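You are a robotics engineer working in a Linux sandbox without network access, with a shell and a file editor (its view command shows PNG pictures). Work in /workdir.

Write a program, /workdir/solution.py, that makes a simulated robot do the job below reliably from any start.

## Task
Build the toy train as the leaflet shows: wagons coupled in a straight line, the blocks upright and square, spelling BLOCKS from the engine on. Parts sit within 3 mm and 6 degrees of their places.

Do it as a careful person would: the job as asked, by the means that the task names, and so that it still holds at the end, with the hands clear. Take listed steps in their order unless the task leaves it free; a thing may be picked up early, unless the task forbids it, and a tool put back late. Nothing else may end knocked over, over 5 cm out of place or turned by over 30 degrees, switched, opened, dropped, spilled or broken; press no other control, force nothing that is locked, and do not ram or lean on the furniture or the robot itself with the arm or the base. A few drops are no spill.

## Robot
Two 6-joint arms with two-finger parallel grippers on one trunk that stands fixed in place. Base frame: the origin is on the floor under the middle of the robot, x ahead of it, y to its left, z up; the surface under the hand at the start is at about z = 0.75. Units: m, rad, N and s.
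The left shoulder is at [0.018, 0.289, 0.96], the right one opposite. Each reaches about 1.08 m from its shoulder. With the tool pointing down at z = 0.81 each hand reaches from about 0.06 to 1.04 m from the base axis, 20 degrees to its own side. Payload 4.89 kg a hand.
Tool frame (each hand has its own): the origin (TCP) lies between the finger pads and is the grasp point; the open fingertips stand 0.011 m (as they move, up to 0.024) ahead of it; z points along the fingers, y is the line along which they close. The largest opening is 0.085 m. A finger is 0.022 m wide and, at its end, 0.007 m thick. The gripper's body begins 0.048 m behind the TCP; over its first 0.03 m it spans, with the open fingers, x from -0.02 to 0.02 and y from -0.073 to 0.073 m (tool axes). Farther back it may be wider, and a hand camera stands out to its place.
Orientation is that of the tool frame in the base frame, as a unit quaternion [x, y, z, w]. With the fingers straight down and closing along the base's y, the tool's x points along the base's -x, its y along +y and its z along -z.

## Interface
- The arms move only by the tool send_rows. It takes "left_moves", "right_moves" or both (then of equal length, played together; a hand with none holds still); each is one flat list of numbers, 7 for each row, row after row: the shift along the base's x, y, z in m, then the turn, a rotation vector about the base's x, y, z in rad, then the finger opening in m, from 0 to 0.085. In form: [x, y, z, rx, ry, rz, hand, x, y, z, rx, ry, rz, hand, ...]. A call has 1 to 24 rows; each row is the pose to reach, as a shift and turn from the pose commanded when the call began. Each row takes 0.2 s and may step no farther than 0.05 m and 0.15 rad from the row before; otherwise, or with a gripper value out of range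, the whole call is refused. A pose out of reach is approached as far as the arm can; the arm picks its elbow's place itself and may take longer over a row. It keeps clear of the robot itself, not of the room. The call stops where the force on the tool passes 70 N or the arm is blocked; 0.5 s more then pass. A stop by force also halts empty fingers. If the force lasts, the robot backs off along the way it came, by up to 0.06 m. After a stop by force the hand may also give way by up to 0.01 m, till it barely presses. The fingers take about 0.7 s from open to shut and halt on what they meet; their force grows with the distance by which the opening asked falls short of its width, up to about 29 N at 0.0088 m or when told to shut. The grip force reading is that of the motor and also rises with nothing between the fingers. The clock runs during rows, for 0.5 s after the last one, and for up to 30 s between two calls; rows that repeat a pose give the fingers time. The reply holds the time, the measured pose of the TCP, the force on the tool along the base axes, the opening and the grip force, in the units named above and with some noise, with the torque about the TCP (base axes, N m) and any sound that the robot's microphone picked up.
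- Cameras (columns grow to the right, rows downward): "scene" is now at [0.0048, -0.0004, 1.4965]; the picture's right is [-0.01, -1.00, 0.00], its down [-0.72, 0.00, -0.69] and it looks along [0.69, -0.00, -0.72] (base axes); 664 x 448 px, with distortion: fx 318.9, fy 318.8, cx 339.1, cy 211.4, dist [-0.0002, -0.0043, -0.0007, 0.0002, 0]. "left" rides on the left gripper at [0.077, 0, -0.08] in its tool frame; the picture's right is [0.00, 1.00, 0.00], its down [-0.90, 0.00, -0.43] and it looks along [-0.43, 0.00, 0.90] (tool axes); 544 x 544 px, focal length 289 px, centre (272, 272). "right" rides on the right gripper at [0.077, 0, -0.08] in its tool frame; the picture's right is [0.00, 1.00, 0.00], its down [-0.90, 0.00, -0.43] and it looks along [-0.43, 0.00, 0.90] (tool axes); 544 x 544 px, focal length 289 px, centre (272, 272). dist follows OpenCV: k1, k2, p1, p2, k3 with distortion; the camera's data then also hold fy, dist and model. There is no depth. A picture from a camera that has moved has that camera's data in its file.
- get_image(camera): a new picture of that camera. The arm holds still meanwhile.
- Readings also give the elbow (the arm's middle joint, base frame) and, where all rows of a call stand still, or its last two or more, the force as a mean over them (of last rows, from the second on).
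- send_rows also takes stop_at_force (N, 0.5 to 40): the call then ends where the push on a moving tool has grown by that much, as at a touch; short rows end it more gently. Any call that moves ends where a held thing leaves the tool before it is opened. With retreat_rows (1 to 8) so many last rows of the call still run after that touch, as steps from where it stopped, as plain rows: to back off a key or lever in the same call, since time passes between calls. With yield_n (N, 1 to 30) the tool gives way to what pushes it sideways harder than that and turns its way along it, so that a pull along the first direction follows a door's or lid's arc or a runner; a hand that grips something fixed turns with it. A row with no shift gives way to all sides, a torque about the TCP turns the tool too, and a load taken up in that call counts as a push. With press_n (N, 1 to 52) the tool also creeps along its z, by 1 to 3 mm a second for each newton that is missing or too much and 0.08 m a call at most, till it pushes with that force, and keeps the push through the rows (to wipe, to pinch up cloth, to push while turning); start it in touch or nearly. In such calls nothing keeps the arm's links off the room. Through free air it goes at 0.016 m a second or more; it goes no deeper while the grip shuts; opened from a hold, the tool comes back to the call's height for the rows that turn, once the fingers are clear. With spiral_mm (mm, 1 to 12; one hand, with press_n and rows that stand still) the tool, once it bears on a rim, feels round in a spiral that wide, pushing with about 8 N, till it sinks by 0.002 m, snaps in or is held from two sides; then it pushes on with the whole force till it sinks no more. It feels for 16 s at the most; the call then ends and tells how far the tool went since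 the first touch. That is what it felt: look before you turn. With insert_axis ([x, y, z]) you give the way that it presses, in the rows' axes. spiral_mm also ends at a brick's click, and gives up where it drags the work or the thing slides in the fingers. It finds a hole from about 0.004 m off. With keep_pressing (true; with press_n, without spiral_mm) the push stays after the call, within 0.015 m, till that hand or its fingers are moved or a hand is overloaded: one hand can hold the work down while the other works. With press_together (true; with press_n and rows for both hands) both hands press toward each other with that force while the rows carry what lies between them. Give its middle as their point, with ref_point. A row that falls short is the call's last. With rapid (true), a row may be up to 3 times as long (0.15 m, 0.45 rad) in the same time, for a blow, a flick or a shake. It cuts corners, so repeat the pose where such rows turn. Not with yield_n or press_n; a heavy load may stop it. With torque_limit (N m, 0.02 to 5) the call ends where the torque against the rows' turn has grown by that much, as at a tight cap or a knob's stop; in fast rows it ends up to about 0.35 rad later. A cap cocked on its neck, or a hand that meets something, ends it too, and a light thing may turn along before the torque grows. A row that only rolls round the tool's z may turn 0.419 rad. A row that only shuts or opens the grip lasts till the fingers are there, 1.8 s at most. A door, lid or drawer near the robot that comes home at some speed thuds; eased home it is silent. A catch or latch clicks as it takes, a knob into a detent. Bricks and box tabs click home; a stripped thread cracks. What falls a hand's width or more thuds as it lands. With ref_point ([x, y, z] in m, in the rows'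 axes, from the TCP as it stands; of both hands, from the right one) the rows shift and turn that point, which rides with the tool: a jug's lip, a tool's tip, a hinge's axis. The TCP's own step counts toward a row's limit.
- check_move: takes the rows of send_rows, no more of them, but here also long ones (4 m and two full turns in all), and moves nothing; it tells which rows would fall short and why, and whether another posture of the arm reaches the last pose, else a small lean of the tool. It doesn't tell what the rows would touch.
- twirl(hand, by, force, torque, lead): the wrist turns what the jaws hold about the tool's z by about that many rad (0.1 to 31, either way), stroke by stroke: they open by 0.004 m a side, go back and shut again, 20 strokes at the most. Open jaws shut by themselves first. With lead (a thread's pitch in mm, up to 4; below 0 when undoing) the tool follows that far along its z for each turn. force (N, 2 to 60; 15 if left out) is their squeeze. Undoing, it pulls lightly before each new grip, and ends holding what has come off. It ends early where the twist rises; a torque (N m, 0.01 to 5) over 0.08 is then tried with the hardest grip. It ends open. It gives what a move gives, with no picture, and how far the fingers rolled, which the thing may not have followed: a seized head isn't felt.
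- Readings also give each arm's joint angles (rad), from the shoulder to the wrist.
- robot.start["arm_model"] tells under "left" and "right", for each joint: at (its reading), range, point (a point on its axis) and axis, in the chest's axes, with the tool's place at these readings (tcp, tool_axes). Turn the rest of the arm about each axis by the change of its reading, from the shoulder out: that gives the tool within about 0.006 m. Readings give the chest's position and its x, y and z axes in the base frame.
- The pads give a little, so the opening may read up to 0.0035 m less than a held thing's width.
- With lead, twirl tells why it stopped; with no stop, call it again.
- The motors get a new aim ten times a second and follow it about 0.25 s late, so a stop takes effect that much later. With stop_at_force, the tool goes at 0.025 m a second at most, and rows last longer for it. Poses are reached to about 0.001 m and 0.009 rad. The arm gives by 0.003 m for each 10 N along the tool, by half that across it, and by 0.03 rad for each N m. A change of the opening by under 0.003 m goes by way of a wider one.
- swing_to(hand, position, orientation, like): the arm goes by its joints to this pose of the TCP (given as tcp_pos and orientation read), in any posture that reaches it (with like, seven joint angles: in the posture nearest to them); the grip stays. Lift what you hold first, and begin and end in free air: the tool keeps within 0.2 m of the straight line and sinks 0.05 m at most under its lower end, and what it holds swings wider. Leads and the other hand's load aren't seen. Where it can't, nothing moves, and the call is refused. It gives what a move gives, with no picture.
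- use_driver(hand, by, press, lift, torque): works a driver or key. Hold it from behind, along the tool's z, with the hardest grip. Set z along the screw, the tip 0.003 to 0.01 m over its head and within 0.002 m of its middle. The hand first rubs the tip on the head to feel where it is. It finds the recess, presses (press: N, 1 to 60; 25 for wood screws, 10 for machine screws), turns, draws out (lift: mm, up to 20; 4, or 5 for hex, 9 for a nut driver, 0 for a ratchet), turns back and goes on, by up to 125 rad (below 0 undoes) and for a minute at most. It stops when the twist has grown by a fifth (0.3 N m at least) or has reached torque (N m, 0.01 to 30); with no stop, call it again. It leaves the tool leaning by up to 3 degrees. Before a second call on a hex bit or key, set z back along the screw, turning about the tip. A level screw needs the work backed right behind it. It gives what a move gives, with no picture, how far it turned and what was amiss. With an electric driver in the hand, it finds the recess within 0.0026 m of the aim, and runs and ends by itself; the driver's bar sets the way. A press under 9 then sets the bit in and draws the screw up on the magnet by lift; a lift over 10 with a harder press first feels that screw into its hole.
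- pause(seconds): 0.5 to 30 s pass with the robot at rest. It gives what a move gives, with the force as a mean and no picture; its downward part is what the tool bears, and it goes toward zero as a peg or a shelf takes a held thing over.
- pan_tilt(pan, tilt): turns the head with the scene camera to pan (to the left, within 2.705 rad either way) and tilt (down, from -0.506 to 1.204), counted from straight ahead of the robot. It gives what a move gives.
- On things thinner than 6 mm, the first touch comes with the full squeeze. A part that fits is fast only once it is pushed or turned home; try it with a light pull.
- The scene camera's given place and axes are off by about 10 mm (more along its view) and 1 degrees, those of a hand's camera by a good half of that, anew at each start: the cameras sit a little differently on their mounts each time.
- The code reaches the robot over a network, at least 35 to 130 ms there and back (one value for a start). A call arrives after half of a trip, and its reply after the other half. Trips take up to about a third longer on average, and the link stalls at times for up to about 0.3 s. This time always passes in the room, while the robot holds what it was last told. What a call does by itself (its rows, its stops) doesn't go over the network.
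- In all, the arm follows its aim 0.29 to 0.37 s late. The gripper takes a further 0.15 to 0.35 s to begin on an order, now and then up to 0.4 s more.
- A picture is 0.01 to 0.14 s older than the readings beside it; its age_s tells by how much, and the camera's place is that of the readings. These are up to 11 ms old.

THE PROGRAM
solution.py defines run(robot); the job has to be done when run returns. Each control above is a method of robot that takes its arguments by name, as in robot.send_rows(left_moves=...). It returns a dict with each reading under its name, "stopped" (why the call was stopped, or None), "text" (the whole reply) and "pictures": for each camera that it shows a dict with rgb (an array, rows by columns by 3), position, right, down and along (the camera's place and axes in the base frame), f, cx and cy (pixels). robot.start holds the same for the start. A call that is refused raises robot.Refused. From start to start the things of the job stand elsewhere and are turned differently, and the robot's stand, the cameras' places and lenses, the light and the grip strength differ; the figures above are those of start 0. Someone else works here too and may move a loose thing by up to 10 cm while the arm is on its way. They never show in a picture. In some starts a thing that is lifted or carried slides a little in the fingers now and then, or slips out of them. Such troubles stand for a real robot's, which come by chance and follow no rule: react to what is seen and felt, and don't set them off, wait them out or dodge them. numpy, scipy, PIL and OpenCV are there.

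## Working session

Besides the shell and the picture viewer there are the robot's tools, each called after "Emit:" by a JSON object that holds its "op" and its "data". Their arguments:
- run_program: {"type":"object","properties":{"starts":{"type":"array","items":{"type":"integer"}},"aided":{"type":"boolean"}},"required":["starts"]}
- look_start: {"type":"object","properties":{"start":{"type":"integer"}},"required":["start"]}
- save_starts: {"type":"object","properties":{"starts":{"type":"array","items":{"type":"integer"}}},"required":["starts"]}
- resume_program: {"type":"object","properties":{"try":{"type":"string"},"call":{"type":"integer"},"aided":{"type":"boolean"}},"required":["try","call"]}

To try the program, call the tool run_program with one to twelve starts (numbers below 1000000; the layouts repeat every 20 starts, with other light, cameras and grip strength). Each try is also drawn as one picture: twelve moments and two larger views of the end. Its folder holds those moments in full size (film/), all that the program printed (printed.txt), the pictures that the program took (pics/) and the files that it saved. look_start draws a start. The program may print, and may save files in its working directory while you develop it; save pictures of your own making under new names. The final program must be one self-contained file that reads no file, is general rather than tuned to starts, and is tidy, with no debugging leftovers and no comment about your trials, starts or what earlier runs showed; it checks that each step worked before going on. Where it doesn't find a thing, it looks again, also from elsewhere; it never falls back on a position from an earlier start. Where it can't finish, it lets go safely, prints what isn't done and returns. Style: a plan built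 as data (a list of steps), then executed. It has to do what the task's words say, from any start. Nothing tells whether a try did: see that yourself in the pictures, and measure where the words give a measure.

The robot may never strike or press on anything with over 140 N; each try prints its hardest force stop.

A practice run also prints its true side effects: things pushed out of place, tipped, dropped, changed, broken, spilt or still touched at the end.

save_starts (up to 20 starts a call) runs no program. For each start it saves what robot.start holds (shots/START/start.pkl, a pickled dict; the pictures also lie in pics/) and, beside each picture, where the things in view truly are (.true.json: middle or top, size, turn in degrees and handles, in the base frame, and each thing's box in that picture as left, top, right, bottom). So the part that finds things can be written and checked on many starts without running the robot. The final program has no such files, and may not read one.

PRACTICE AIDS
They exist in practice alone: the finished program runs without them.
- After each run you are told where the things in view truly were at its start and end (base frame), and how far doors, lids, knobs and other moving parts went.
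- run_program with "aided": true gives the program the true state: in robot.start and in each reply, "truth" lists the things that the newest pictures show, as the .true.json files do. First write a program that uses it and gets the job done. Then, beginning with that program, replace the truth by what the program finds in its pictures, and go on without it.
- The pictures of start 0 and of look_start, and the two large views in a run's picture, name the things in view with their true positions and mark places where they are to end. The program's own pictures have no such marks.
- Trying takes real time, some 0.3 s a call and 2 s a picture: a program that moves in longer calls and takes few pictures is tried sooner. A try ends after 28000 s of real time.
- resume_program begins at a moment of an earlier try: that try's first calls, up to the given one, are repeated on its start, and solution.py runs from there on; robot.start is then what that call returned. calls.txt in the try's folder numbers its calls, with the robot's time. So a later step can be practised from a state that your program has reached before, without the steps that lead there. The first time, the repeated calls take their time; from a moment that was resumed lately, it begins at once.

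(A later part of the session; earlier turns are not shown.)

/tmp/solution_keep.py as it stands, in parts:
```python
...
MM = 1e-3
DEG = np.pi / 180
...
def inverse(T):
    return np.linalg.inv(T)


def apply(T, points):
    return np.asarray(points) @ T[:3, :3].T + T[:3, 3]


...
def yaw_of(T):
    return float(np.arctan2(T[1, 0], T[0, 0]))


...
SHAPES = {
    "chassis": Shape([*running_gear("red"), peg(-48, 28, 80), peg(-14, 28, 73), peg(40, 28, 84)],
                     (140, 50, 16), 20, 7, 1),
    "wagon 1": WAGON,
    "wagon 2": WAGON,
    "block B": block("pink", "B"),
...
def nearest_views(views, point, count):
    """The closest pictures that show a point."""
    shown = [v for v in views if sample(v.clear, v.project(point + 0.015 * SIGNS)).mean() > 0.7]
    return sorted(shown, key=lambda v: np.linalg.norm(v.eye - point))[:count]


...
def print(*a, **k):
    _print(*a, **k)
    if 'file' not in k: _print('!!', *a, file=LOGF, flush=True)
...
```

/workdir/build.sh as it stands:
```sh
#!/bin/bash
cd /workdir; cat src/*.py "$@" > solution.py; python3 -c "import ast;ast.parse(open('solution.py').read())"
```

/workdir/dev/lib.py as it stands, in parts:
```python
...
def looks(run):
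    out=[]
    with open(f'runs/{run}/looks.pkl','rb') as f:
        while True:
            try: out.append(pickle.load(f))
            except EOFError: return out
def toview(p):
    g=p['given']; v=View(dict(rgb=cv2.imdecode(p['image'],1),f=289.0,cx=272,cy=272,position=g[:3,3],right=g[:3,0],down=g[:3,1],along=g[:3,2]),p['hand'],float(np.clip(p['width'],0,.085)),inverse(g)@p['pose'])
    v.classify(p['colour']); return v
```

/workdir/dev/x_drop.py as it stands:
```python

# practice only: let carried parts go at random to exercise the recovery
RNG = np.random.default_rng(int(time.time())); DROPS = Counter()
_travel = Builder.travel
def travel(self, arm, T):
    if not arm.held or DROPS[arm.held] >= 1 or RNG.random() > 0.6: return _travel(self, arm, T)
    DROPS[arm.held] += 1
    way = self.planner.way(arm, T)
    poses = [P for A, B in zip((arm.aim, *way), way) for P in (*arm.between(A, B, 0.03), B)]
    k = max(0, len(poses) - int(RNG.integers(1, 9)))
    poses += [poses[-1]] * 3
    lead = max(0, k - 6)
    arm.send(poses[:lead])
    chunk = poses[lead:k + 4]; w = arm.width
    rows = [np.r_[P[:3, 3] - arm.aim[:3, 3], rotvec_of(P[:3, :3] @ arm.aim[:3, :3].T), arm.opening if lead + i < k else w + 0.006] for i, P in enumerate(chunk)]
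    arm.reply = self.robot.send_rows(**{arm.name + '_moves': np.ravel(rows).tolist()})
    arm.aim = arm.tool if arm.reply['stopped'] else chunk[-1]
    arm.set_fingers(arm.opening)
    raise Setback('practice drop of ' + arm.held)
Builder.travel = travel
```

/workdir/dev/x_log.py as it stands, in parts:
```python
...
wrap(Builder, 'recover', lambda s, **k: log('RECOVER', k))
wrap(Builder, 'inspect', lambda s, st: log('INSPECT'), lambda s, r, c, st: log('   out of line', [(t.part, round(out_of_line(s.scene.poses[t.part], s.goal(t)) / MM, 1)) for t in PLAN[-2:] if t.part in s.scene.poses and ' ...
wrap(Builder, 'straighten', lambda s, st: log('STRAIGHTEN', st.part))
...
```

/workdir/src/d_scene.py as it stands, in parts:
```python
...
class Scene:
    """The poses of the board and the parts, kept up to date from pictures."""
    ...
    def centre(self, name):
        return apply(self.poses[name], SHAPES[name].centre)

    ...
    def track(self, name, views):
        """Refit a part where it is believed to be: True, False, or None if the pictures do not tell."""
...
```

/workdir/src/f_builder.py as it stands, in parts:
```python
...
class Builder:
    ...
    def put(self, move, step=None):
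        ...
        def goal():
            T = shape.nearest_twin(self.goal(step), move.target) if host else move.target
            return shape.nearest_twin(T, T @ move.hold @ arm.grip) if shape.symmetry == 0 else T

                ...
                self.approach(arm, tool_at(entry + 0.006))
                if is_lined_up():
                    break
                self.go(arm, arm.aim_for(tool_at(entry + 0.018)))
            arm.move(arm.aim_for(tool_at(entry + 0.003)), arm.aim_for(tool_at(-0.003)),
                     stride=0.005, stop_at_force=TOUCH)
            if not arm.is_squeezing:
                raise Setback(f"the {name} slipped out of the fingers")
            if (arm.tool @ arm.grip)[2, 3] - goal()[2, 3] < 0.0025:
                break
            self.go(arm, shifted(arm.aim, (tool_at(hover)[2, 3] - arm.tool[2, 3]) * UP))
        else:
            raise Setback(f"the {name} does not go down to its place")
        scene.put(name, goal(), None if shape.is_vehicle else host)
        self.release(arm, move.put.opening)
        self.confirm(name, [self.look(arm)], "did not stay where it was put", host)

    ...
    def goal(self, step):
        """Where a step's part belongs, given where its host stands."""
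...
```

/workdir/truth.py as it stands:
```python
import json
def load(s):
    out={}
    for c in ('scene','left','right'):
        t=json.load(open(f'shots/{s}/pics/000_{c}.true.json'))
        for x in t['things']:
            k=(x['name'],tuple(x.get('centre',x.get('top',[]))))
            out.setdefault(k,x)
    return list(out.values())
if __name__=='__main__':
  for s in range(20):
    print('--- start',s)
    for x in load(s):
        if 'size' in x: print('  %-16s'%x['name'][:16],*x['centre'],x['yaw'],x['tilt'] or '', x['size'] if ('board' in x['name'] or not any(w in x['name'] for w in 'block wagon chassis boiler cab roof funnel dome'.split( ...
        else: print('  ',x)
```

Emit:
{"op": "run_program", "data": {"starts": [115,112,104,114,136,102]}}

```text
start 115: the program ran to its end; ended at 641 s after 350 calls; force stops 0; side effects: none; picture: runs/013_start115/film.png
truly, at the start (base frame, m): red-wheeled engine chassis middle [0.69, -0.189, 0.801], turned -86.0 degrees; train wagon middle [0.436, -0.051, 0.782], turned 3.0 degrees; train wagon middle [0.718, -0.359, 0.787], turned -156.0 degrees; black boiler middle [0.791, 0.179, 0.776], turned 117.0 degrees; red cab middle [0.516, 0.081, 0.782], turned 4.0 degrees; white roof middle [0.666, 0.328, 0.767], turned 155.0 degrees; grey funnel middle [0.524, 0.312, 0.775], turned -4.0 degrees; gold dome middle [0.677, 0.145, 0.77], turned -104.0 degrees; pink peg block middle [0.447, -0.449, 0.777], turned -166.0 degrees; orange peg block middle [0.53, -0.402, 0.777], turned -74.0 degrees; yellow peg block middle [0.654, -0.475, 0.777], turned 58.0 degrees; green peg block middle [0.708, -0.036, 0.777], turned -126.0 degrees; blue peg block middle [0.465, -0.167, 0.777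], turned 57.0 degrees; purple peg block middle [0.567, -0.175, 0.777], turned 15.0 degrees; base tier front snap bead middle [0.69, 0.389, 0.967], slid to 0.0 (shut 0.0, open 0.004); base tier left door middle [0.581, 0.387, 0.871], turned to 0.0 degrees (shut 0.0, open 150.0)
truly, at the end (base frame, m): red-wheeled engine chassis middle [0.6, 0.157, 0.801], turned -89.0 degrees; train wagon middle [0.604, -0.174, 0.787], turned -90.0 degrees; train wagon middle [0.602, -0.002, 0.787], turned -90.0 degrees; black boiler middle [0.6, 0.2, 0.804], turned 91.0 degrees; red cab middle [0.6, 0.129, 0.81], turned 1.0 degrees; white roof middle [0.601, 0.128, 0.841], turned -180.0 degrees; grey funnel middle [0.6, 0.217, 0.837], turned -24.0 degrees; gold dome middle [0.6, 0.183, 0.832], turned -71.0 degrees; pink peg block middle [0.602, 0.041, 0.805], turned -90.0 degrees; orange peg block middle [0.601, -0.006, 0.805], turned -89.0 degrees; yellow peg block middle [0.603, -0.053, 0.805], turned 90.0 degrees; green peg block middle [0.604, -0.129, 0.805], turned -89.0 degrees; blue peg block middle [0.603, -0.177, 0.805], turned 91.0 degrees; purple peg block middle [0.604, -0.225, 0.805], turned 0.0 degrees; base tier left side panel middle [0.455, 0.588, 0.872], turned to 90.0 degrees (shut 0.0, open 90.0); base tier left door middle [0.581, 0.387, 0.871], turned to 0.0 degrees (shut 0.0, open 150.0)
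truly, parts that move: base tier front snap bead slides from 0 (shut) to 4 (open) mm: 0 at the start, 0 to 0 on the way, 0 at the end; base tier left door turns from 0 (shut) to 150 (open) degrees: 0 at the start, 0 to 0 on the way, 0 at the end; base tier door frame turns from 0 (shut) to 90 (open) degrees: 90 at the start, 90 to 90 on the way, 90 at the end; base tier left side panel turns from 0 (shut) to 90 (open) degrees: 90 at the start, 90 to 90 on the way, 90 at the end; base tier right door turns from 0 (shut) to 150 (open) degrees: 0 at the start, 0 to 0 on the way, 0 at the end
The train is built.

start 112: the program ran to its end; ended at 580 s after 343 calls; force stops 0; side effects: none; picture: runs/013_start112/film.png
truly, at the start (base frame, m): red-wheeled engine chassis middle [0.689, -0.059, 0.801], turned -149.0 degrees; train wagon middle [0.921, -0.118, 0.787], turned -106.0 degrees; train wagon middle [0.923, -0.346, 0.787], turned -109.0 degrees; black boiler middle [0.627, 0.299, 0.776], turned -102.0 degrees; red cab middle [0.804, 0.318, 0.782], turned -164.0 degrees; white roof middle [0.886, 0.321, 0.767], turned -127.0 degrees; grey funnel middle [0.822, 0.17, 0.775], turned 24.0 degrees; gold dome middle [0.671, 0.097, 0.77], turned 57.0 degrees; pink peg block middle [0.847, -0.486, 0.777], turned 27.0 degrees; orange peg block middle [0.767, -0.212, 0.777], turned 144.0 degrees; yellow peg block middle [0.702, -0.174, 0.777], turned 133.0 degrees; green peg block middle [0.966, 0.037, 0.777], turned -151.0 degrees; blue peg block middle [0.583, -0.335, 0.775], turned -128.0 degrees; purple peg block middle [0.609, -0.255, 0.777], turned -57.0 degrees; base tier left door middle [0.731, 0.387, 0.871], turned to 0.0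 degrees (shut 0.0, open 150.0); base tier front snap bead middle [0.84, 0.389, 0.967], slid to 0.0 (shut 0.0, open 0.004)
truly, at the end (base frame, m): red-wheeled engine chassis middle [0.676, -0.023, 0.801], turned -89.0 degrees; train wagon middle [0.679, -0.181, 0.787], turned -90.0 degrees; train wagon middle [0.681, -0.354, 0.787], turned -89.0 degrees; black boiler middle [0.675, 0.019, 0.804], turned -90.0 degrees; red cab middle [0.676, -0.052, 0.81], turned -180.0 degrees; white roof middle [0.676, -0.051, 0.841], turned -179.0 degrees; grey funnel middle [0.675, 0.036, 0.837], turned -4.0 degrees; gold dome middle [0.676, 0.002, 0.832], turned 37.0 degrees; pink peg block middle [0.679, -0.137, 0.805], turned 91.0 degrees; orange peg block middle [0.679, -0.184, 0.805], turned 180.0 degrees; yellow peg block middle [0.679, -0.23, 0.805], turned -180.0 degrees; green peg block middle [0.682, -0.31, 0.805], turned -89.0 degrees; blue peg block middle [0.682, -0.357, 0.805], turned -90.0 degrees; purple peg block middle [0.682, -0.405, 0.805], turned -89.0 degrees; base tier left snap bead middle [0.607, 0.588, 0.967], slid to 0.0 (shut 0.0, open 0.004); base tier left side panel middle [0.605, 0.588, 0.872], turned to 90.0 degrees (shut 0.0, open 90.0)
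truly, parts that move: base tier left door turns from 0 (shut) to 150 (open) degrees: 0 at the start, 0 to 0 on the way, 0 at the end; base tier front snap bead slides from 0 (shut) to 4 (open) mm: 0 at the start, 0 to 0 on the way, 0 at the end; base tier door frame turns from 0 (shut) to 90 (open) degrees: 90 at the start, 90 to 90 on the way, 90 at the end; base tier left snap bead slides from 0 (shut) to 4 (open) mm: 0 at the start, 0 to 0 on the way, 0 at the end; base tier left side panel turns from 0 (shut) to 90 (open) degrees: 90 at the start, 90 to 90 on the way, 90 at the end; base tier right door turns from 0 (shut) to 150 (open) degrees: 0 at the start, 0 to 0 on the way, 0 at the end
The train is built.

start 104: the program ran to its end; ended at 715 s after 398 calls; force stops 0; side effects: none; picture: runs/013_start104/film.png
truly, at the start (base frame, m): red-wheeled engine chassis middle [0.612, 0.178, 0.801], turned -90.0 degrees; train wagon middle [0.766, -0.017, 0.787], turned 111.0 degrees; train wagon middle [0.582, -0.097, 0.787], turned 40.0 degrees; black boiler middle [0.525, 0.176, 0.776], turned 137.0 degrees; red cab middle [0.668, 0.313, 0.782], turned 138.0 degrees; white roof middle [0.806, 0.222, 0.767], turned -162.0 degrees; grey funnel middle [0.825, 0.352, 0.775], turned -32.0 degrees; gold dome middle [0.656, 0.414, 0.77], turned 33.0 degrees; pink peg block middle [0.664, -0.218, 0.777], turned -90.0 degrees; orange peg block middle [0.659, -0.422, 0.777], turned 1.0 degrees; yellow peg block middle [0.459, -0.23, 0.777], turned 5.0 degrees; green peg block middle [0.465, 0.096, 0.777], turned -176.0 degrees; blue peg block middle [0.45, -0.305, 0.777], turned 75.0 degrees; purple peg block middle [0.682, -0.313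, 0.777], turned -21.0 degrees; base tier front snap bead middle [0.666, 0.484, 0.967], slid to 0.0 (shut 0.0, open 0.004); base tier left door middle [0.557, 0.482, 0.871], turned to 0.0 degrees (shut 0.0, open 150.0)
truly, at the end (base frame, m): red-wheeled engine chassis middle [0.584, 0.177, 0.801], turned -89.0 degrees; train wagon middle [0.586, 0.02, 0.787], turned -89.0 degrees; train wagon middle [0.591, -0.154, 0.787], turned -89.0 degrees; black boiler middle [0.582, 0.221, 0.804], turned 92.0 degrees; red cab middle [0.584, 0.149, 0.81], turned 90.0 degrees; white roof middle [0.585, 0.149, 0.841], turned -179.0 degrees; grey funnel middle [0.582, 0.237, 0.837], turned -21.0 degrees; gold dome middle [0.583, 0.204, 0.832], turned 58.0 degrees; pink peg block middle [0.584, 0.064, 0.805], turned -89.0 degrees; orange peg block middle [0.585, 0.017, 0.805], turned 1.0 degrees; yellow peg block middle [0.586, -0.03, 0.805], turned 1.0 degrees; green peg block middle [0.589, -0.111, 0.805], turned -179.0 degrees; blue peg block middle [0.591, -0.157, 0.805], turned 92.0 degrees; purple peg block middle [0.593, -0.204, 0.805], turned 1.0 degrees; base tier left door middle [0.557, 0.482, 0.871], turned to 0.0 degrees (shut 0.0, open 150.0); base tier left side panel middle [0.431, 0.683, 0.872], turned to 90.0 degrees (shut 0.0, open 90.0)
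truly, parts that move: base tier front snap bead slides from 0 (shut) to 4 (open) mm: 0 at the start, 0 to 0 on the way, 0 at the end; base tier left door turns from 0 (shut) to 150 (open) degrees: 0 at the start, 0 to 0 on the way, 0 at the end; base tier door frame turns from 0 (shut) to 90 (open) degrees: 90 at the start, 90 to 90 on the way, 90 at the end; base tier left side panel turns from 0 (shut) to 90 (open) degrees: 90 at the start, 90 to 90 on the way, 90 at the end; base tier right door turns from 0 (shut) to 150 (open) degrees: 0 at the start, 0 to 0 on the way, 0 at the end
mount funnel: the left arm stopped in row 11 (left hand): the held thing left the tool; the commanded pose is now the measured one
mount roof: the fingers did not close on the roof
The train is built.

start 114: the program ran to its end; ended at 636 s after 363 calls; force stops 0; side effects: none; picture: runs/013_start114/film.png
truly, at the start (base frame, m): red-wheeled engine chassis middle [0.568, 0.2, 0.801], turned -1.0 degrees; train wagon middle [0.583, 0.014, 0.787], turned -70.0 degrees; train wagon middle [0.794, -0.116, 0.787], turned 103.0 degrees; black boiler middle [0.871, 0.369, 0.776], turned -105.0 degrees; red cab middle [0.564, 0.347, 0.782], turned -175.0 degrees; white roof middle [0.786, 0.308, 0.767], turned -46.0 degrees; grey funnel middle [0.633, 0.474, 0.775], turned 144.0 degrees; gold dome middle [0.693, 0.48, 0.77], turned -110.0 degrees; pink peg block middle [0.491, -0.157, 0.777], turned -96.0 degrees; orange peg block middle [0.621, -0.229, 0.777], turned 101.0 degrees; yellow peg block middle [0.531, -0.375, 0.777], turned 69.0 degrees; green peg block middle [0.711, 0.373, 0.777], turned -166.0 degrees; blue peg block middle [0.654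, -0.348, 0.777], turned -31.0 degrees; purple peg block middle [0.654, -0.155, 0.777], turned -102.0 degrees; base tier left door middle [0.631, 0.537, 0.871], turned to 0.0 degrees (shut 0.0, open 150.0); base tier door frame middle [0.74, 0.537, 0.846], turned to 90.0 degrees (shut 0.0, open 90.0)
truly, at the end (base frame, m): red-wheeled engine chassis middle [0.57, 0.168, 0.801], turned -90.0 degrees; train wagon middle [0.569, 0.01, 0.787], turned -90.0 degrees; train wagon middle [0.569, -0.162, 0.787], turned -90.0 degrees; black boiler middle [0.57, 0.21, 0.804], turned -90.0 degrees; red cab middle [0.57, 0.139, 0.81], turned 180.0 degrees; white roof middle [0.57, 0.139, 0.841], turned -90.0 degrees; grey funnel middle [0.57, 0.227, 0.837], turned 114.0 degrees; gold dome middle [0.57, 0.193, 0.832], turned -138.0 degrees; pink peg block middle [0.568, 0.054, 0.805], turned -91.0 degrees; orange peg block middle [0.568, 0.006, 0.805], turned 90.0 degrees; yellow peg block middle [0.568, -0.04, 0.805], turned 89.0 degrees; green peg block middle [0.568, -0.118, 0.805], turned -180.0 degrees; blue peg block middle [0.569, -0.166, 0.805], turned 1.0 degrees; purple peg block middle [0.569, -0.213, 0.805], turned -90.0 degrees; base tier left door middle [0.631, 0.537, 0.871], turned to 0.0 degrees (shut 0.0, open 150.0)
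truly, parts that move: base tier left door turns from 0 (shut) to 150 (open) degrees: 0 at the start, 0 to 0 on the way, 0 at the end; base tier door frame turns from 0 (shut) to 90 (open) degrees: 90 at the start, 90 to 90 on the way, 90 at the end; base tier front snap bead slides from 0 (shut) to 4 (open) mm: 0 at the start, 0 to 0 on the way, 0 at the end; base tier right door turns from 0 (shut) to 150 (open) degrees: 0 at the start, 0 to 0 on the way, 0 at the end
The train is built.

start 136: the program ran to its end; ended at 652 s after 380 calls; force stops 0; side effects: none; picture: runs/013_start136/film.png
truly, at the start (base frame, m): red-wheeled engine chassis middle [0.797, -0.097, 0.801], turned -136.0 degrees; train wagon middle [0.543, -0.016, 0.787], turned -85.0 degrees; train wagon middle [0.803, -0.338, 0.787], turned -165.0 degrees; black boiler middle [0.752, 0.128, 0.776], turned -95.0 degrees; red cab middle [0.673, 0.225, 0.782], turned 1.0 degrees; white roof middle [0.506, 0.332, 0.767], turned -33.0 degrees; grey funnel middle [0.707, 0.439, 0.775], turned -51.0 degrees; gold dome middle [0.52, 0.166, 0.77], turned 48.0 degrees; pink peg block middle [0.643, -0.05, 0.777], turned 143.0 degrees; orange peg block middle [0.543, -0.453, 0.768], turned -10.0 degrees; yellow peg block middle [0.494, -0.304, 0.777], turned -171.0 degrees; green peg block middle [0.824, 0.066, 0.777], turned 103.0 degrees; blue peg block middle [0.704, -0.212, 0.777], turned -180.0 degrees; purple peg block middle [0.651, -0.129, 0.777], turned -117.0 degrees; base tier left door middle [0.631, 0.487, 0.871], turned to 0.0 degrees (shut 0.0, open 150.0); blue work board middle [0.692, 0.01, 0.754], turned -90.0 degrees
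truly, at the end (base frame, m): red-wheeled engine chassis middle [0.559, 0.179, 0.801], turned -89.0 degrees; train wagon middle [0.561, -0.152, 0.787], turned -90.0 degrees; train wagon middle [0.561, 0.022, 0.787], turned -90.0 degrees; black boiler middle [0.558, 0.222, 0.804], turned -88.0 degrees; red cab middle [0.559, 0.151, 0.81], turned 0.0 degrees; white roof middle [0.559, 0.152, 0.841], turned -90.0 degrees; grey funnel middle [0.557, 0.239, 0.837], turned -23.0 degrees; gold dome middle [0.558, 0.205, 0.832], turned 53.0 degrees; pink peg block middle [0.561, 0.066, 0.805], turned -180.0 degrees; orange peg block middle [0.561, 0.018, 0.805], turned 0.0 degrees; yellow peg block middle [0.561, -0.029, 0.805], turned -180.0 degrees; green peg block middle [0.562, -0.108, 0.805], turned 90.0 degrees; blue peg block middle [0.562, -0.156, 0.805], turned -180.0 degrees; purple peg block middle [0.562, -0.203, 0.805], turned -90.0 degrees; base tier left door middle [0.631, 0.487, 0.871], turned to 0.0 degrees (shut 0.0, open 150.0); base tier left side panel middle [0.505, 0.688, 0.872], turned to 90.0 degrees (shut 0.0, open 90.0)
truly, parts that move: base tier left door turns from 0 (shut) to 150 (open) degrees: 0 at the start, 0 to 0 on the way, 0 at the end; base tier door frame turns from 0 (shut) to 90 (open) degrees: 90 at the start, 90 to 90 on the way, 90 at the end; base tier front snap bead slides from 0 (shut) to 4 (open) mm: 0 at the start, 0 to 0 on the way, 0 at the end; base tier left side panel turns from 0 (shut) to 90 (open) degrees: 90 at the start, 90 to 90 on the way, 90 at the end
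stand chassis: the funnel does not go down to its place
The train is built.

start 102: the program ran to its end; ended at 601 s after 377 calls; force stops 0; side effects: none; picture: runs/013_start102/film.png
truly, at the start (base frame, m): red-wheeled engine chassis middle [0.883, 0.351, 0.797], turned 101.0 degrees; train wagon middle [0.853, 0.005, 0.787], turned 95.0 degrees; train wagon middle [0.715, -0.396, 0.787], turned 146.0 degrees; black boiler middle [0.718, 0.229, 0.776], turned 27.0 degrees; red cab middle [0.574, 0.175, 0.782], turned -139.0 degrees; white roof middle [0.66, 0.416, 0.767], turned 36.0 degrees; grey funnel middle [0.525, 0.249, 0.775], turned -89.0 degrees; gold dome middle [0.607, 0.253, 0.77], turned 40.0 degrees; pink peg block middle [0.489, -0.474, 0.768], turned 19.0 degrees; orange peg block middle [0.605, -0.23, 0.777], turned 18.0 degrees; yellow peg block middle [0.518, -0.177, 0.777], turned -9.0 degrees; green peg block middle [0.475, 0.068, 0.773], turned 107.0 degrees; blue peg block middle [0.633, -0.035, 0.777], turned -154.0 degrees; purple peg block middle [0.577, 0.037, 0.777], turned -168.0 degrees; base tier left door middle [0.631, 0.487, 0.871], turned to 0.0 degrees (shut 0.0, open 150.0); base tier front snap bead middle [0.74, 0.489, 0.967], slid to 0.0 (shut 0.0, open 0.004)
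truly, at the end (base frame, m): red-wheeled engine chassis middle [0.681, 0.237, 0.801], turned -90.0 degrees; train wagon middle [0.683, 0.08, 0.787], turned -90.0 degrees; train wagon middle [0.683, -0.094, 0.787], turned -90.0 degrees; black boiler middle [0.682, 0.279, 0.804], turned 90.0 degrees; red cab middle [0.682, 0.209, 0.81], turned -89.0 degrees; white roof middle [0.682, 0.209, 0.841], turned 0.0 degrees; grey funnel middle [0.682, 0.298, 0.837], turned -89.0 degrees; gold dome middle [0.681, 0.263, 0.832], turned 44.0 degrees; pink peg block middle [0.683, 0.124, 0.805], turned 90.0 degrees; orange peg block middle [0.682, 0.076, 0.805], turned 0.0 degrees; yellow peg block middle [0.683, 0.029, 0.805], turned 0.0 degrees; green peg block middle [0.683, -0.05, 0.805], turned 90.0 degrees; blue peg block middle [0.683, -0.097, 0.805], turned -179.0 degrees; purple peg block middle [0.682, -0.145, 0.805], turned -180.0 degrees; base tier left door middle [0.631, 0.487, 0.871], turned to 0.0 degrees (shut 0.0, open 150.0); base tier left side panel middle [0.505, 0.688, 0.872], turned to 90.0 degrees (shut 0.0, open 90.0)
truly, parts that move: base tier left door turns from 0 (shut) to 150 (open) degrees: 0 at the start, 0 to 0 on the way, 0 at the end; base tier front snap bead slides from 0 (shut) to 4 (open) mm: 0 at the start, 0 to 0 on the way, 0 at the end; base tier door frame turns from 0 (shut) to 90 (open) degrees: 90 at the start, 90 to 90 on the way, 90 at the end; base tier left snap bead slides from 0 (shut) to 4 (open) mm: 0 at the start, 0 to 0 on the way, 0 at the end; base tier left side panel turns from 0 (shut) to 90 (open) degrees: 90 at the start, 90 to 90 on the way, 90 at the end; base tier right door turns from 0 (shut) to 150 (open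) degrees: 0 at the start, 0 to 0 on the way, 0 at the end
mount block K: the block K slipped out of the fingers
mount block K: the right arm stopped in row 1 (right hand): the held thing left the tool; the commanded pose is now the measured one
The train is built.
```

```bash
cd /workdir && grep -B26 -A8 "^!! stand" runs/013_start136/log.txt | cut -c1-150; for s in 115 112 104 114 136 102; do echo -n "$s "; grep "out of line" runs/013_start$s/log.txt | sed 's/np.float64//g; s/out of line//; s/wagon //g' | tr '\n' ' '; echo; done; grep -B7 -A3 "^!! mount block K: the block" runs/013_start102/log.txt | cut -c1-150
```

```text
   release; off [ 0.1  0.3  0.1  0.1 -0.2  0.1]
   fingers 0.0420 -> 0.0422 [-0.4, 0.2, 0.6]
  look 15 left t=109 aim-tool [ 1.7 -0.8  1.5] bias [-0.5  0.  -0.4]
   track dome True [0.85] [-0.   1.1 -0.  -0.  -0.   0. ] 1
PICK funnel left cost 20.3 STAGE [0.642 0.045 0.759] tilts 45 45 at [0.7075 0.4395 0.7749]
  look 16 left t=115 aim-tool [-0.4 -2.1  2.1] bias [-0.3  0.1 -0.9]
   track funnel True [0.75] [-0.   0.1  0.   0.  -0.  -0. ] 1
   approach err [-0.9 -0.9  1.4] [-0.2 -0.2  0.3]
   approach err [ 0.3 -0.1  0.3] [-0.2 -0.2 -0.2]
   fingers 0.0140 -> 0.0288 [0.8, 0.3, -0.3]
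   grasped off [ 0.  -0.4  0.3 -0.1 -0.2 -0.1]
   grip funnel [0.87] [ 1.8 -0.1 -3.  -0.   0.5 -0. ] w 0.0288
  look 17 left t=123 aim-tool [-1.7 -2.4 -0.9] bias [ 0.5 -0.1 -0.8]
 PUT
   grip funnel [0.96] [ 0.2 -0.  -0.3  0.  -0.1  0. ] w 0.0288
  look 18 left t=127 aim-tool [1.4 1.9 0.6] bias [ 0.4  0.2 -0.8]
   send left t=131 z 0.7896 F [-0.6 -0.1  0.7] w 0.0261 stopped in row 15 (left hand): the force on the tool changed by as much as 
   grip funnel [0.36, 0.86, 0.86] [-3.6 -0.  -1.3  0.  -2.5  0. ] w 0.0261
  look 19 left t=132 aim-tool [-1.7  2.3  1.7] bias [ 0.3  0.4 -0.5]
   send left t=136 z 0.7893 F [0.4 0.  0.2] w 0.0261 stopped in row 14 (left hand): the force on the tool changed by as much as 
   grip funnel [0.86] [-0.  -0.  -0.   0.  -0.1  0. ] w 0.0261
  look 20 left t=138 aim-tool [-1.2  0.3 -0.1] bias [ 0.3  0.2 -0.8]
   send left t=141 z 0.7893 F [-0.8  0.   1.3] w 0.0261 stopped in row 14 (left hand): the force on the tool changed by as much as 
   grip funnel [0.85] [ 0.  -0.  -0.   0.  -0.1  0. ] w 0.0261
  look 21 left t=143 aim-tool [ 1.4  0.9 -0.9] bias [ 0.3  0.2 -0.8]
   send left t=147 z 0.7892 F [-0.2  0.6  0. ] w 0.0261 stopped in row 14 (left hand): the force on the tool changed by as much as 
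!! stand chassis: the funnel does not go down to its place
RECOVER {'thoroughly': False}
   send left t=155 z 0.7890 F [-0.9 -0.2  1.4] w 0.0261 stopped in row 13 (left hand): the force on the tool changed by as much as 
   release; off [-0.2  0.1  4.1 -0.3  0.3 -0. ]
   fingers 0.0441 -> 0.0449 [-0.8, 0.1, -0.4]
  look 22 left t=161 aim-tool [-1.8  1.5 -0.2] bias [-0.3 -0.5 -0.9]
  look 23 left t=164 aim-tool [ 1.2 -0.3  0.1] bias [ 0.1 -0.3 -1.3]
  look 24 left t=169 aim-tool [-0.5  1.6  0.3] bias [-0.7 -0.4 -0.7]
   track chassis True [0.91] [ 0.5 -0.8  0.   0.  -0.  -0. ] 2
115     [('1', (1.3)), ('2', (2.7))]     [('1', (1.2)), ('2', (0.8))] 
112     [('1', (1.3)), ('2', (1.5))] 
104     [('1', (1.8)), ('2', (2.9))]     [('1', (1.6)), ('2', (0.8))] 
114     [('1', (1.4)), ('2', (2.1))]     [('1', (1.5)), ('2', (1.2))] 
136     [('1', (1.2)), ('2', (2.5))]     [('1', (1.1)), ('2', (0.7))] 
102     [('1', (1.5)), ('2', (0.3))] 
PICK block K right cost 0.0 arrives tilts 0 0 at [ 0.5981 -0.0606  0.7773]
  look 101 right t=491 aim-tool [-0.4 -0.   1.7] bias [-0.  -0.1  0.5]
   track block K True [0.92] [-0.6  0.5  0.   0.  -0.   0. ] 1
   approach err [-0.6 -0.   1. ] [-0.   0.2  0. ]
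   approach err [-0.5  0.5  0.4] [-0.1 -0.4  0. ]
   fingers 0.0220 -> 0.0360 [0.2, -0.6, 0.6]
   grasped off [ 0.4 -0.4  0.5 -0.4 -0.1  0. ]
!! mount block K: the block K slipped out of the fingers
RECOVER {'thoroughly': False}
   send right t=500 z 0.8650 F [ 0.2 -0.4 -0.6] w 0.0225 stopped in row 1 (right hand): the held thing left the tool; the commanded 
!! mount block K: the right arm stopped in row 1 (right hand): the held thing left the tool; the commanded pose is now the measured one
```

```bash
cd /workdir && cat > dev/t15.py <<'E'
exec(open('/workdir/dev/lib.py').read())
for run in sys.argv[1:]:
    L=looks(run); p=L[-1]; sc=Scene(p['board']); sc.poses=dict(p['poses']); sc.seats=dict(p['seats']); V=[toview(q) for q in L[-6:]]; out=[]
    for n in ('chassis','wagon 1','wagon 2'):
        sc.track(n,nearest_views(V,sc.centre(n),4)); v=SHAPES[n].vertices; m=apply(sc.poses[n],(v.min(0)+v.max(0))/2)
        out.append('%.4f %.4f %.2f'%(m[0],m[1],yaw_of(sc.poses[n])/DEG))
    E=inverse(sc.poses['chassis'])
    print(run[-3:],' | '.join(out),'in engine frame',[((E@sc.poses[w])[:2,3]/MM-(x,0)).round(1).tolist() for w,x in (('wagon 1',173),('wagon 2',346))])
E
python3 dev/t15.py $(cd runs; ls -d 011* 013*)
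```

```text
106 0.5517 0.1679 -90.30 | 0.5507 0.0105 -90.41 | 0.5487 -0.1624 -90.38 in engine frame [[-0.6, -0.2], [-0.7, -1.3]]
108 0.6770 0.1871 -90.28 | 0.6767 0.0295 -90.13 | 0.6765 -0.1435 -90.37 in engine frame [[-0.4, 0.6], [-0.4, 1.2]]
110 0.5581 0.1668 -90.25 | 0.5584 0.0087 -90.67 | 0.5568 -0.1639 -89.67 in engine frame [[0.1, 1.0], [-0.3, 0.2]]
111 0.6421 0.0781 -90.07 | 0.6422 -0.0796 -90.28 | 0.6418 -0.2530 -89.42 in engine frame [[-0.4, 0.3], [0.1, 0.1]]
113 0.5912 0.1777 -89.86 | 0.5904 0.0194 -90.32 | 0.5917 -0.1535 -89.52 in engine frame [[0.3, -1.2], [0.3, -0.4]]
116 0.5539 0.1801 -90.15 | 0.5532 0.0224 -90.67 | 0.5533 -0.1508 -90.00 in engine frame [[-0.3, -0.3], [-0.0, 0.3]]
102 0.6814 0.2366 -89.81 | 0.6831 0.0794 -89.99 | 0.6824 -0.0945 -90.01 in engine frame [[-0.7, 1.2], [0.1, -0.1]]
104 0.5835 0.1764 -88.74 | 0.5856 0.0188 -89.02 | 0.5903 -0.1550 -88.71 in engine frame [[-0.4, -1.4], [0.5, -0.5]]
112 0.6756 -0.0237 -89.23 | 0.6787 -0.1813 -89.65 | 0.6814 -0.3549 -89.36 in engine frame [[-0.4, 0.9], [0.3, 1.3]]
114 0.5701 0.1678 -90.16 | 0.5684 0.0097 -90.32 | 0.5685 -0.1623 -89.91 in engine frame [[0.2, -1.3], [-0.8, -0.7]]
115 0.6001 0.1567 -89.35 | 0.6015 -0.0023 -89.55 | 0.6034 -0.1738 -89.62 in engine frame [[1.0, -0.4], [-0.4, -0.4]]
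136 0.5588 0.1790 -89.54 | 0.5610 0.0215 -89.59 | 0.5612 -0.1521 -90.13 in engine frame [[-0.5, 1.0], [0.1, -0.2]]
```

```bash
cd /workdir && python3 - <<'E'
def rep(a,b):
    global s
    assert s.count(a)==1,(a,s.count(a)); s=s.replace(a,b)
p='src/f_builder.py'; s=open(p).read()
rep("goal()[2, 3] < 0.0025:","goal()[2, 3] < (0.0025 if host else 0.006):")
open(p,'w').write(s)
p='dev/x_drop.py'; s=open(p).read()
rep("DROPS[arm.held] >= 1 or RNG.random() > 0.6","DROPS[arm.held] >= 1 + 2 * SHAPES[arm.held].is_vehicle or RNG.random() > 0.35 + 0.55 * SHAPES[arm.held].is_vehicle")
open(p,'w').write(s)
E
./build.sh dev/x_log.py dev/x_drop.py
```

```text
(no output)
```

Emit:
{"op": "run_program", "data": {"starts": [117,118,119,109]}}

```text
start 117: the program ran to its end; ended at 1062 s after 529 calls; force stops 0; side effects: none; picture: runs/014_start117/film.png
truly, at the start (base frame, m): red-wheeled engine chassis middle [0.496, -0.036, 0.801], turned 102.0 degrees; train wagon middle [0.668, -0.044, 0.787], turned 79.0 degrees; train wagon middle [0.719, -0.35, 0.787], turned -174.0 degrees; black boiler middle [0.673, 0.107, 0.776], turned 39.0 degrees; red cab middle [0.546, 0.232, 0.782], turned 27.0 degrees; white roof middle [0.444, 0.228, 0.767], turned 178.0 degrees; grey funnel middle [0.571, 0.359, 0.775], turned 39.0 degrees; gold dome middle [0.659, 0.222, 0.77], turned -78.0 degrees; pink peg block middle [0.612, -0.255, 0.777], turned 89.0 degrees; orange peg block middle [0.508, -0.466, 0.777], turned -71.0 degrees; yellow peg block middle [0.438, -0.305, 0.777], turned 166.0 degrees; green peg block middle [0.543, -0.165, 0.777], turned 27.0 degrees; blue peg block middle [0.437, -0.248, 0.777], turned 2.0 degrees; purple peg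 block middle [0.561, -0.333, 0.777], turned -171.0 degrees; blue work board middle [0.629, -0.036, 0.754], turned -91.0 degrees; base tier left door middle [0.581, 0.437, 0.871], turned to 0.0 degrees (shut 0.0, open 150.0)
truly, at the end (base frame, m): red-wheeled engine chassis middle [0.536, 0.168, 0.801], turned -92.0 degrees; train wagon middle [0.521, -0.161, 0.787], turned -92.0 degrees; train wagon middle [0.528, 0.012, 0.787], turned -94.0 degrees; black boiler middle [0.538, 0.211, 0.804], turned 89.0 degrees; red cab middle [0.535, 0.141, 0.81], turned 88.0 degrees; white roof middle [0.536, 0.141, 0.841], turned 177.0 degrees; grey funnel middle [0.538, 0.229, 0.837], turned 68.0 degrees; gold dome middle [0.537, 0.195, 0.832], turned -76.0 degrees; pink peg block middle [0.532, 0.055, 0.805], turned -4.0 degrees; orange peg block middle [0.529, 0.008, 0.805], turned -4.0 degrees; yellow peg block middle [0.344, -0.143, 0.768], turned 102.0 degrees; green peg block middle [0.665, -0.347, 0.777], turned -8.0 degrees; blue peg block middle [0.437, -0.248, 0.777], turned 2.0 degrees; purple peg block middle [0.561, -0.333, 0.777], turned -171.0 degrees; blue work board middle [0.629, -0.036, 0.754], turned -91.0 degrees
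truly, parts that move: base tier left door turns from 0 (shut) to 150 (open) degrees: 0 at the start, 0 to 0 on the way, 0 at the end; base tier door frame turns from 0 (shut) to 90 (open) degrees: 90 at the start, 90 to 90 on the way, 90 at the end; base tier front snap bead slides from 0 (shut) to 4 (open) mm: 0 at the start, 0 to 0 on the way, 0 at the end; base tier left side panel turns from 0 (shut) to 90 (open) degrees: 90 at the start, 90 to 90 on the way, 90 at the end; base tier right door turns from 0 (shut) to 150 (open) degrees: 0 at the start, 0 to 0 on the way, 0 at the end
stand chassis: practice drop of chassis
stand chassis: practice drop of chassis
mount boiler: practice drop of boiler
mount boiler: the boiler is not where it was
mount boiler: the boiler does not go down to its place
mount cab: practice drop of cab
mount roof: practice drop of roof
couple wagon 1: practice drop of wagon 1
couple wagon 1: practice drop of wagon 1
couple wagon 2: practice drop of block C
mount block B: practice drop of block B
mount block L: the block L is not where it was
mount block O: practice drop of block O
mount block O: the fingers did not close on the block O
mount block O: the fingers did not close on the block O
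mount block O: the fingers did not close on the block O
mount block O: the fingers did not close on the block O
mount block O: the left arm has no clear way
mount block O: the left arm has no clear way
mount block O: the left arm has no clear way
mount block O: the left arm has no clear way
mount block O: the left arm has no clear way
mount block O: the left arm has no clear way
mount block O: the left arm has no clear way
mount block O: the left arm has no clear way
mount block O: the left arm has no clear way
mount block O: the left arm has no clear way
mount block O: the left arm has no clear way
mount block O: the left arm has no clear way
mount block O: the left arm has no clear way
mount block O: the left arm has no clear way
mount block O: the left arm has no clear way
Giving up: too many tries to mount block O
withdraw: the left arm has no clear way
withdraw: the left arm has no clear way
withdraw: the left arm has no clear way
Not done: mount block O, mount block C, mount block K, mount block S, inspect, straighten wagon 1, straighten wagon 2

start 118: the program ran to its end; ended at 717 s after 394 calls; force stops 0; side effects: none; picture: runs/014_start118/film.png
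truly, at the start (base frame, m): red-wheeled engine chassis middle [0.581, 0.169, 0.801], turned 99.0 degrees; train wagon middle [0.754, 0.107, 0.787], turned -90.0 degrees; train wagon middle [0.691, -0.14, 0.787], turned 9.0 degrees; black boiler middle [0.691, 0.399, 0.776], turned 74.0 degrees; red cab middle [0.476, 0.434, 0.782], turned -113.0 degrees; white roof middle [0.478, 0.357, 0.767], turned 4.0 degrees; grey funnel middle [0.487, 0.172, 0.775], turned 15.0 degrees; gold dome middle [0.486, 0.273, 0.77], turned 75.0 degrees; pink peg block middle [0.62, -0.321, 0.777], turned 149.0 degrees; orange peg block middle [0.488, -0.065, 0.777], turned -76.0 degrees; yellow peg block middle [0.562, -0.235, 0.777], turned 113.0 degrees; green peg block middle [0.81, 0.433, 0.777], turned 81.0 degrees; blue peg block middle [0.718, -0.335, 0.777], turned 76.0 degrees; purple peg block middle [0.482, -0.313, 0.777], turned 5.0 degrees; base tier left door middle [0.572, 0.525, 0.871], turned to 0.0 degrees (shut 0.0, open 150.0); blue work board middle [0.638, 0.048, 0.754], turned -91.0 degrees
truly, at the end (base frame, m): red-wheeled engine chassis middle [0.655, 0.178, 0.801], turned -90.0 degrees; train wagon middle [0.654, 0.019, 0.787], turned -90.0 degrees; train wagon middle [0.653, -0.154, 0.787], turned -90.0 degrees; black boiler middle [0.655, 0.22, 0.804], turned 89.0 degrees; red cab middle [0.656, 0.15, 0.81], turned 180.0 degrees; white roof middle [0.655, 0.149, 0.841], turned 180.0 degrees; grey funnel middle [0.656, 0.237, 0.837], turned 22.0 degrees; gold dome middle [0.655, 0.203, 0.832], turned 68.0 degrees; pink peg block middle [0.653, 0.064, 0.805], turned 179.0 degrees; orange peg block middle [0.653, 0.016, 0.805], turned -90.0 degrees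; yellow peg block middle [0.653, -0.031, 0.805], turned 90.0 degrees; green peg block middle [0.653, -0.11, 0.805], turned 0.0 degrees; blue peg block middle [0.653, -0.158, 0.805], turned 89.0 degrees; purple peg block middle [0.653, -0.204, 0.805], turned 0.0 degrees; base tier left door middle [0.572, 0.525, 0.871], turned to 0.0 degrees (shut 0.0, open 150.0); base tier left side panel middle [0.45, 0.729, 0.872], turned to 90.0 degrees (shut 0.0, open 90.0)
truly, parts that move: base tier left door turns from 0 (shut) to 150 (open) degrees: 0 at the start, 0 to 0 on the way, 0 at the end; base tier door frame turns from 0 (shut) to 90 (open) degrees: 90 at the start, 90 to 90 on the way, 90 at the end; base tier front snap bead slides from 0 (shut) to 4 (open) mm: 0 at the start, 0 to 0 on the way, 0 at the end; base tier left side panel turns from 0 (shut) to 90 (open) degrees: 90 at the start, 90 to 90 on the way, 90 at the end; base tier right door turns from 0 (shut) to 150 (open) degrees: 0 at the start, 0 to 0 on the way, 0 at the end
stand chassis: practice drop of chassis
mount roof: practice drop of roof
couple wagon 1: practice drop of wagon 1
couple wagon 2: practice drop of wagon 2
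couple wagon 2: practice drop of wagon 2
The train is built.

start 119: the program ran to its end; ended at 924 s after 452 calls; force stops 0; side effects: none; picture: runs/014_start119/film.png
truly, at the start (base frame, m): red-wheeled engine chassis middle [0.497, 0.429, 0.801], turned -54.0 degrees; train wagon middle [0.718, 0.122, 0.787], turned -65.0 degrees; train wagon middle [0.699, -0.255, 0.787], turned 93.0 degrees; black boiler middle [0.652, 0.487, 0.776], turned -107.0 degrees; red cab middle [0.522, 0.241, 0.782], turned -2.0 degrees; white roof middle [0.605, 0.28, 0.767], turned -80.0 degrees; grey funnel middle [0.681, 0.277, 0.775], turned -74.0 degrees; gold dome middle [0.73, 0.421, 0.77], turned 99.0 degrees; pink peg block middle [0.808, -0.111, 0.777], turned 96.0 degrees; orange peg block middle [0.522, 0.057, 0.777], turned 131.0 degrees; yellow peg block middle [0.606, -0.116, 0.777], turned -78.0 degrees; green peg block middle [0.592, -0.004, 0.777], turned 107.0 degrees; blue peg block middle [0.447, -0.369, 0.768], turned 108.0 degrees; purple peg block middle [0.684, -0.114, 0.777], turned -74.0 degrees; base tier front snap bead middle [0.69, 0.589, 0.967], slid to 0.0 (shut 0.0, open 0.004); base tier left door middle [0.581, 0.587, 0.871], turned to 0.0 degrees (shut 0.0, open 150.0)
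truly, at the end (base frame, m): red-wheeled engine chassis middle [0.505, 0.178, 0.801], turned -88.0 degrees; train wagon middle [0.718, 0.122, 0.787], turned -65.0 degrees; train wagon middle [0.699, -0.255, 0.787], turned 93.0 degrees; black boiler middle [0.504, 0.22, 0.804], turned -89.0 degrees; red cab middle [0.506, 0.15, 0.81], turned 2.0 degrees; white roof middle [0.621, 0.293, 0.767], turned -90.0 degrees; grey funnel middle [0.504, 0.238, 0.837], turned -76.0 degrees; gold dome middle [0.505, 0.204, 0.832], turned 91.0 degrees; pink peg block middle [0.808, -0.111, 0.777], turned 96.0 degrees; orange peg block middle [0.592, 0.099, 0.777], turned 90.0 degrees; yellow peg block middle [0.606, -0.116, 0.777], turned -78.0 degrees; green peg block middle [0.592, -0.004, 0.777], turned 107.0 degrees; blue peg block middle [0.447, -0.369, 0.768], turned 108.0 degrees; purple peg block middle [0.684, -0.114, 0.777], turned -74.0 degrees; base tier left door middle [0.581, 0.587, 0.871], turned to 0.0 degrees (shut 0.0, open 150.0); sponge middle [0.51, -0.57, 0.766]
truly, parts that move: base tier front snap bead slides from 0 (shut) to 4 (open) mm: 0 at the start, 0 to 0 on the way, 0 at the end; base tier left door turns from 0 (shut) to 150 (open) degrees: 0 at the start, 0 to 0 on the way, 0 at the end; base tier door frame turns from 0 (shut) to 90 (open) degrees: 90 at the start, 90 to 90 on the way, 90 at the end; base tier right door turns from 0 (shut) to 150 (open) degrees: 0 at the start, 0 to 0 on the way, 0 at the end
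stand chassis: practice drop of chassis
mount roof: the roof is not seen in the fingers
mount roof: the roof is not seen in the fingers
mount roof: the roof is not seen in the fingers
mount roof: the roof is not seen in the fingers
mount roof: the roof is not seen in the fingers
mount roof: practice drop of roof
mount roof: the roof is not seen in the fingers
mount roof: the roof is not seen in the fingers
mount roof: the roof is not seen in the fingers
mount roof: the roof is not seen in the fingers
mount roof: the roof is not seen in the fingers
mount roof: the roof is not seen in the fingers
mount roof: the roof is not seen in the fingers
Giving up: too many tries to mount roof
Not done: mount roof, couple wagon 1, couple wagon 2, mount block B, mount block L, mount block O, mount block C, mount block K, mount block S, inspect, straighten wagon 1, straighten wagon 2

start 109: the program ran to its end; ended at 1796 s after 756 calls; force stops 0; side effects: none; picture: runs/014_start109/film.png
truly, at the start (base frame, m): red-wheeled engine chassis middle [0.697, 0.028, 0.801], turned -128.0 degrees; train wagon middle [0.833, 0.08, 0.787], turned 96.0 degrees; train wagon middle [0.845, -0.27, 0.787], turned -166.0 degrees; black boiler middle [0.697, 0.269, 0.776], turned -81.0 degrees; red cab middle [0.932, 0.362, 0.782], turned 49.0 degrees; white roof middle [0.806, 0.299, 0.767], turned 63.0 degrees; grey funnel middle [0.725, 0.478, 0.775], turned 144.0 degrees; gold dome middle [0.927, 0.246, 0.77], turned 2.0 degrees; pink peg block middle [0.622, -0.262, 0.777], turned -50.0 degrees; orange peg block middle [0.726, -0.156, 0.777], turned -43.0 degrees; yellow peg block middle [0.561, -0.394, 0.774], turned -100.0 degrees; green peg block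 middle [0.559, 0.309, 0.777], turned 113.0 degrees; blue peg block middle [0.662, -0.343, 0.777], turned -116.0 degrees; purple peg block middle [0.73, -0.404, 0.772], turned -76.0 degrees; base tier left door middle [0.681, 0.537, 0.871], turned to 0.0 degrees (shut 0.0, open 150.0); base tier front snap bead middle [0.79, 0.539, 0.967], slid to 0.0 (shut 0.0, open 0.004)
truly, at the end (base frame, m): red-wheeled engine chassis middle [0.596, 0.162, 0.801], turned -90.0 degrees; train wagon middle [0.597, 0.003, 0.787], turned -89.0 degrees; train wagon middle [0.572, -0.153, 0.787], turned -119.0 degrees; black boiler middle [0.597, 0.205, 0.804], turned -90.0 degrees; red cab middle [0.597, 0.135, 0.81], turned -3.0 degrees; white roof middle [0.597, 0.135, 0.841], turned 90.0 degrees; grey funnel middle [0.597, 0.223, 0.837], turned 117.0 degrees; gold dome middle [0.596, 0.188, 0.832], turned 164.0 degrees; pink peg block middle [0.681, -0.24, 0.777], turned 0.0 degrees; orange peg block middle [0.726, -0.156, 0.777], turned -43.0 degrees; yellow peg block middle [0.561, -0.394, 0.774], turned -99.0 degrees; green peg block middle [0.559, 0.309, 0.777], turned 113.0 degrees; blue peg block middle [0.662, -0.343, 0.777], turned -116.0 degrees; purple peg block middle [0.73, -0.404, 0.772], turned -76.0 degrees
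truly, parts that move: base tier left door turns from 0 (shut) to 150 (open) degrees: 0 at the start, 0 to 0 on the way, 0 at the end; base tier front snap bead slides from 0 (shut) to 4 (open) mm: 0 at the start, 0 to 0 on the way, 0 at the end; base tier door frame turns from 0 (shut) to 90 (open) degrees: 90 at the start, 90 to 90 on the way, 90 at the end; base tier right door turns from 0 (shut) to 150 (open) degrees: 0 at the start, 0 to 0 on the way, 0 at the end
stand chassis: practice drop of chassis
mount cab: practice drop of cab
mount funnel: practice drop of funnel
mount dome: the fingers did not close on the dome
mount dome: practice drop of dome
mount dome: the dome is not where it was
mount dome: the dome is not seen in the fingers
mount dome: the dome does not go down to its place
mount dome: the left arm stopped in row 6 (left hand): the force on the tool changed by as much as was asked; the commanded pose now lies on the row's line, as far along as the tool got
mount dome: the dome does not go down to its place
mount dome: the dome is not where it was
mount dome: the left arm stopped in row 6 (left hand): the force on the tool changed by as much as was asked; the commanded pose now lies on the row's line, as far along as the tool got
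mount dome: the dome is not where it was
couple wagon 2: practice drop of block B
couple wagon 2: practice drop of wagon 2
couple wagon 2: practice drop of wagon 2
Giving up: not found: wagon 2
Not done: couple wagon 2, mount block B, mount block L, mount block O, mount block C, mount block K, mount block S, inspect, straighten wagon 1, straighten wagon 2
```

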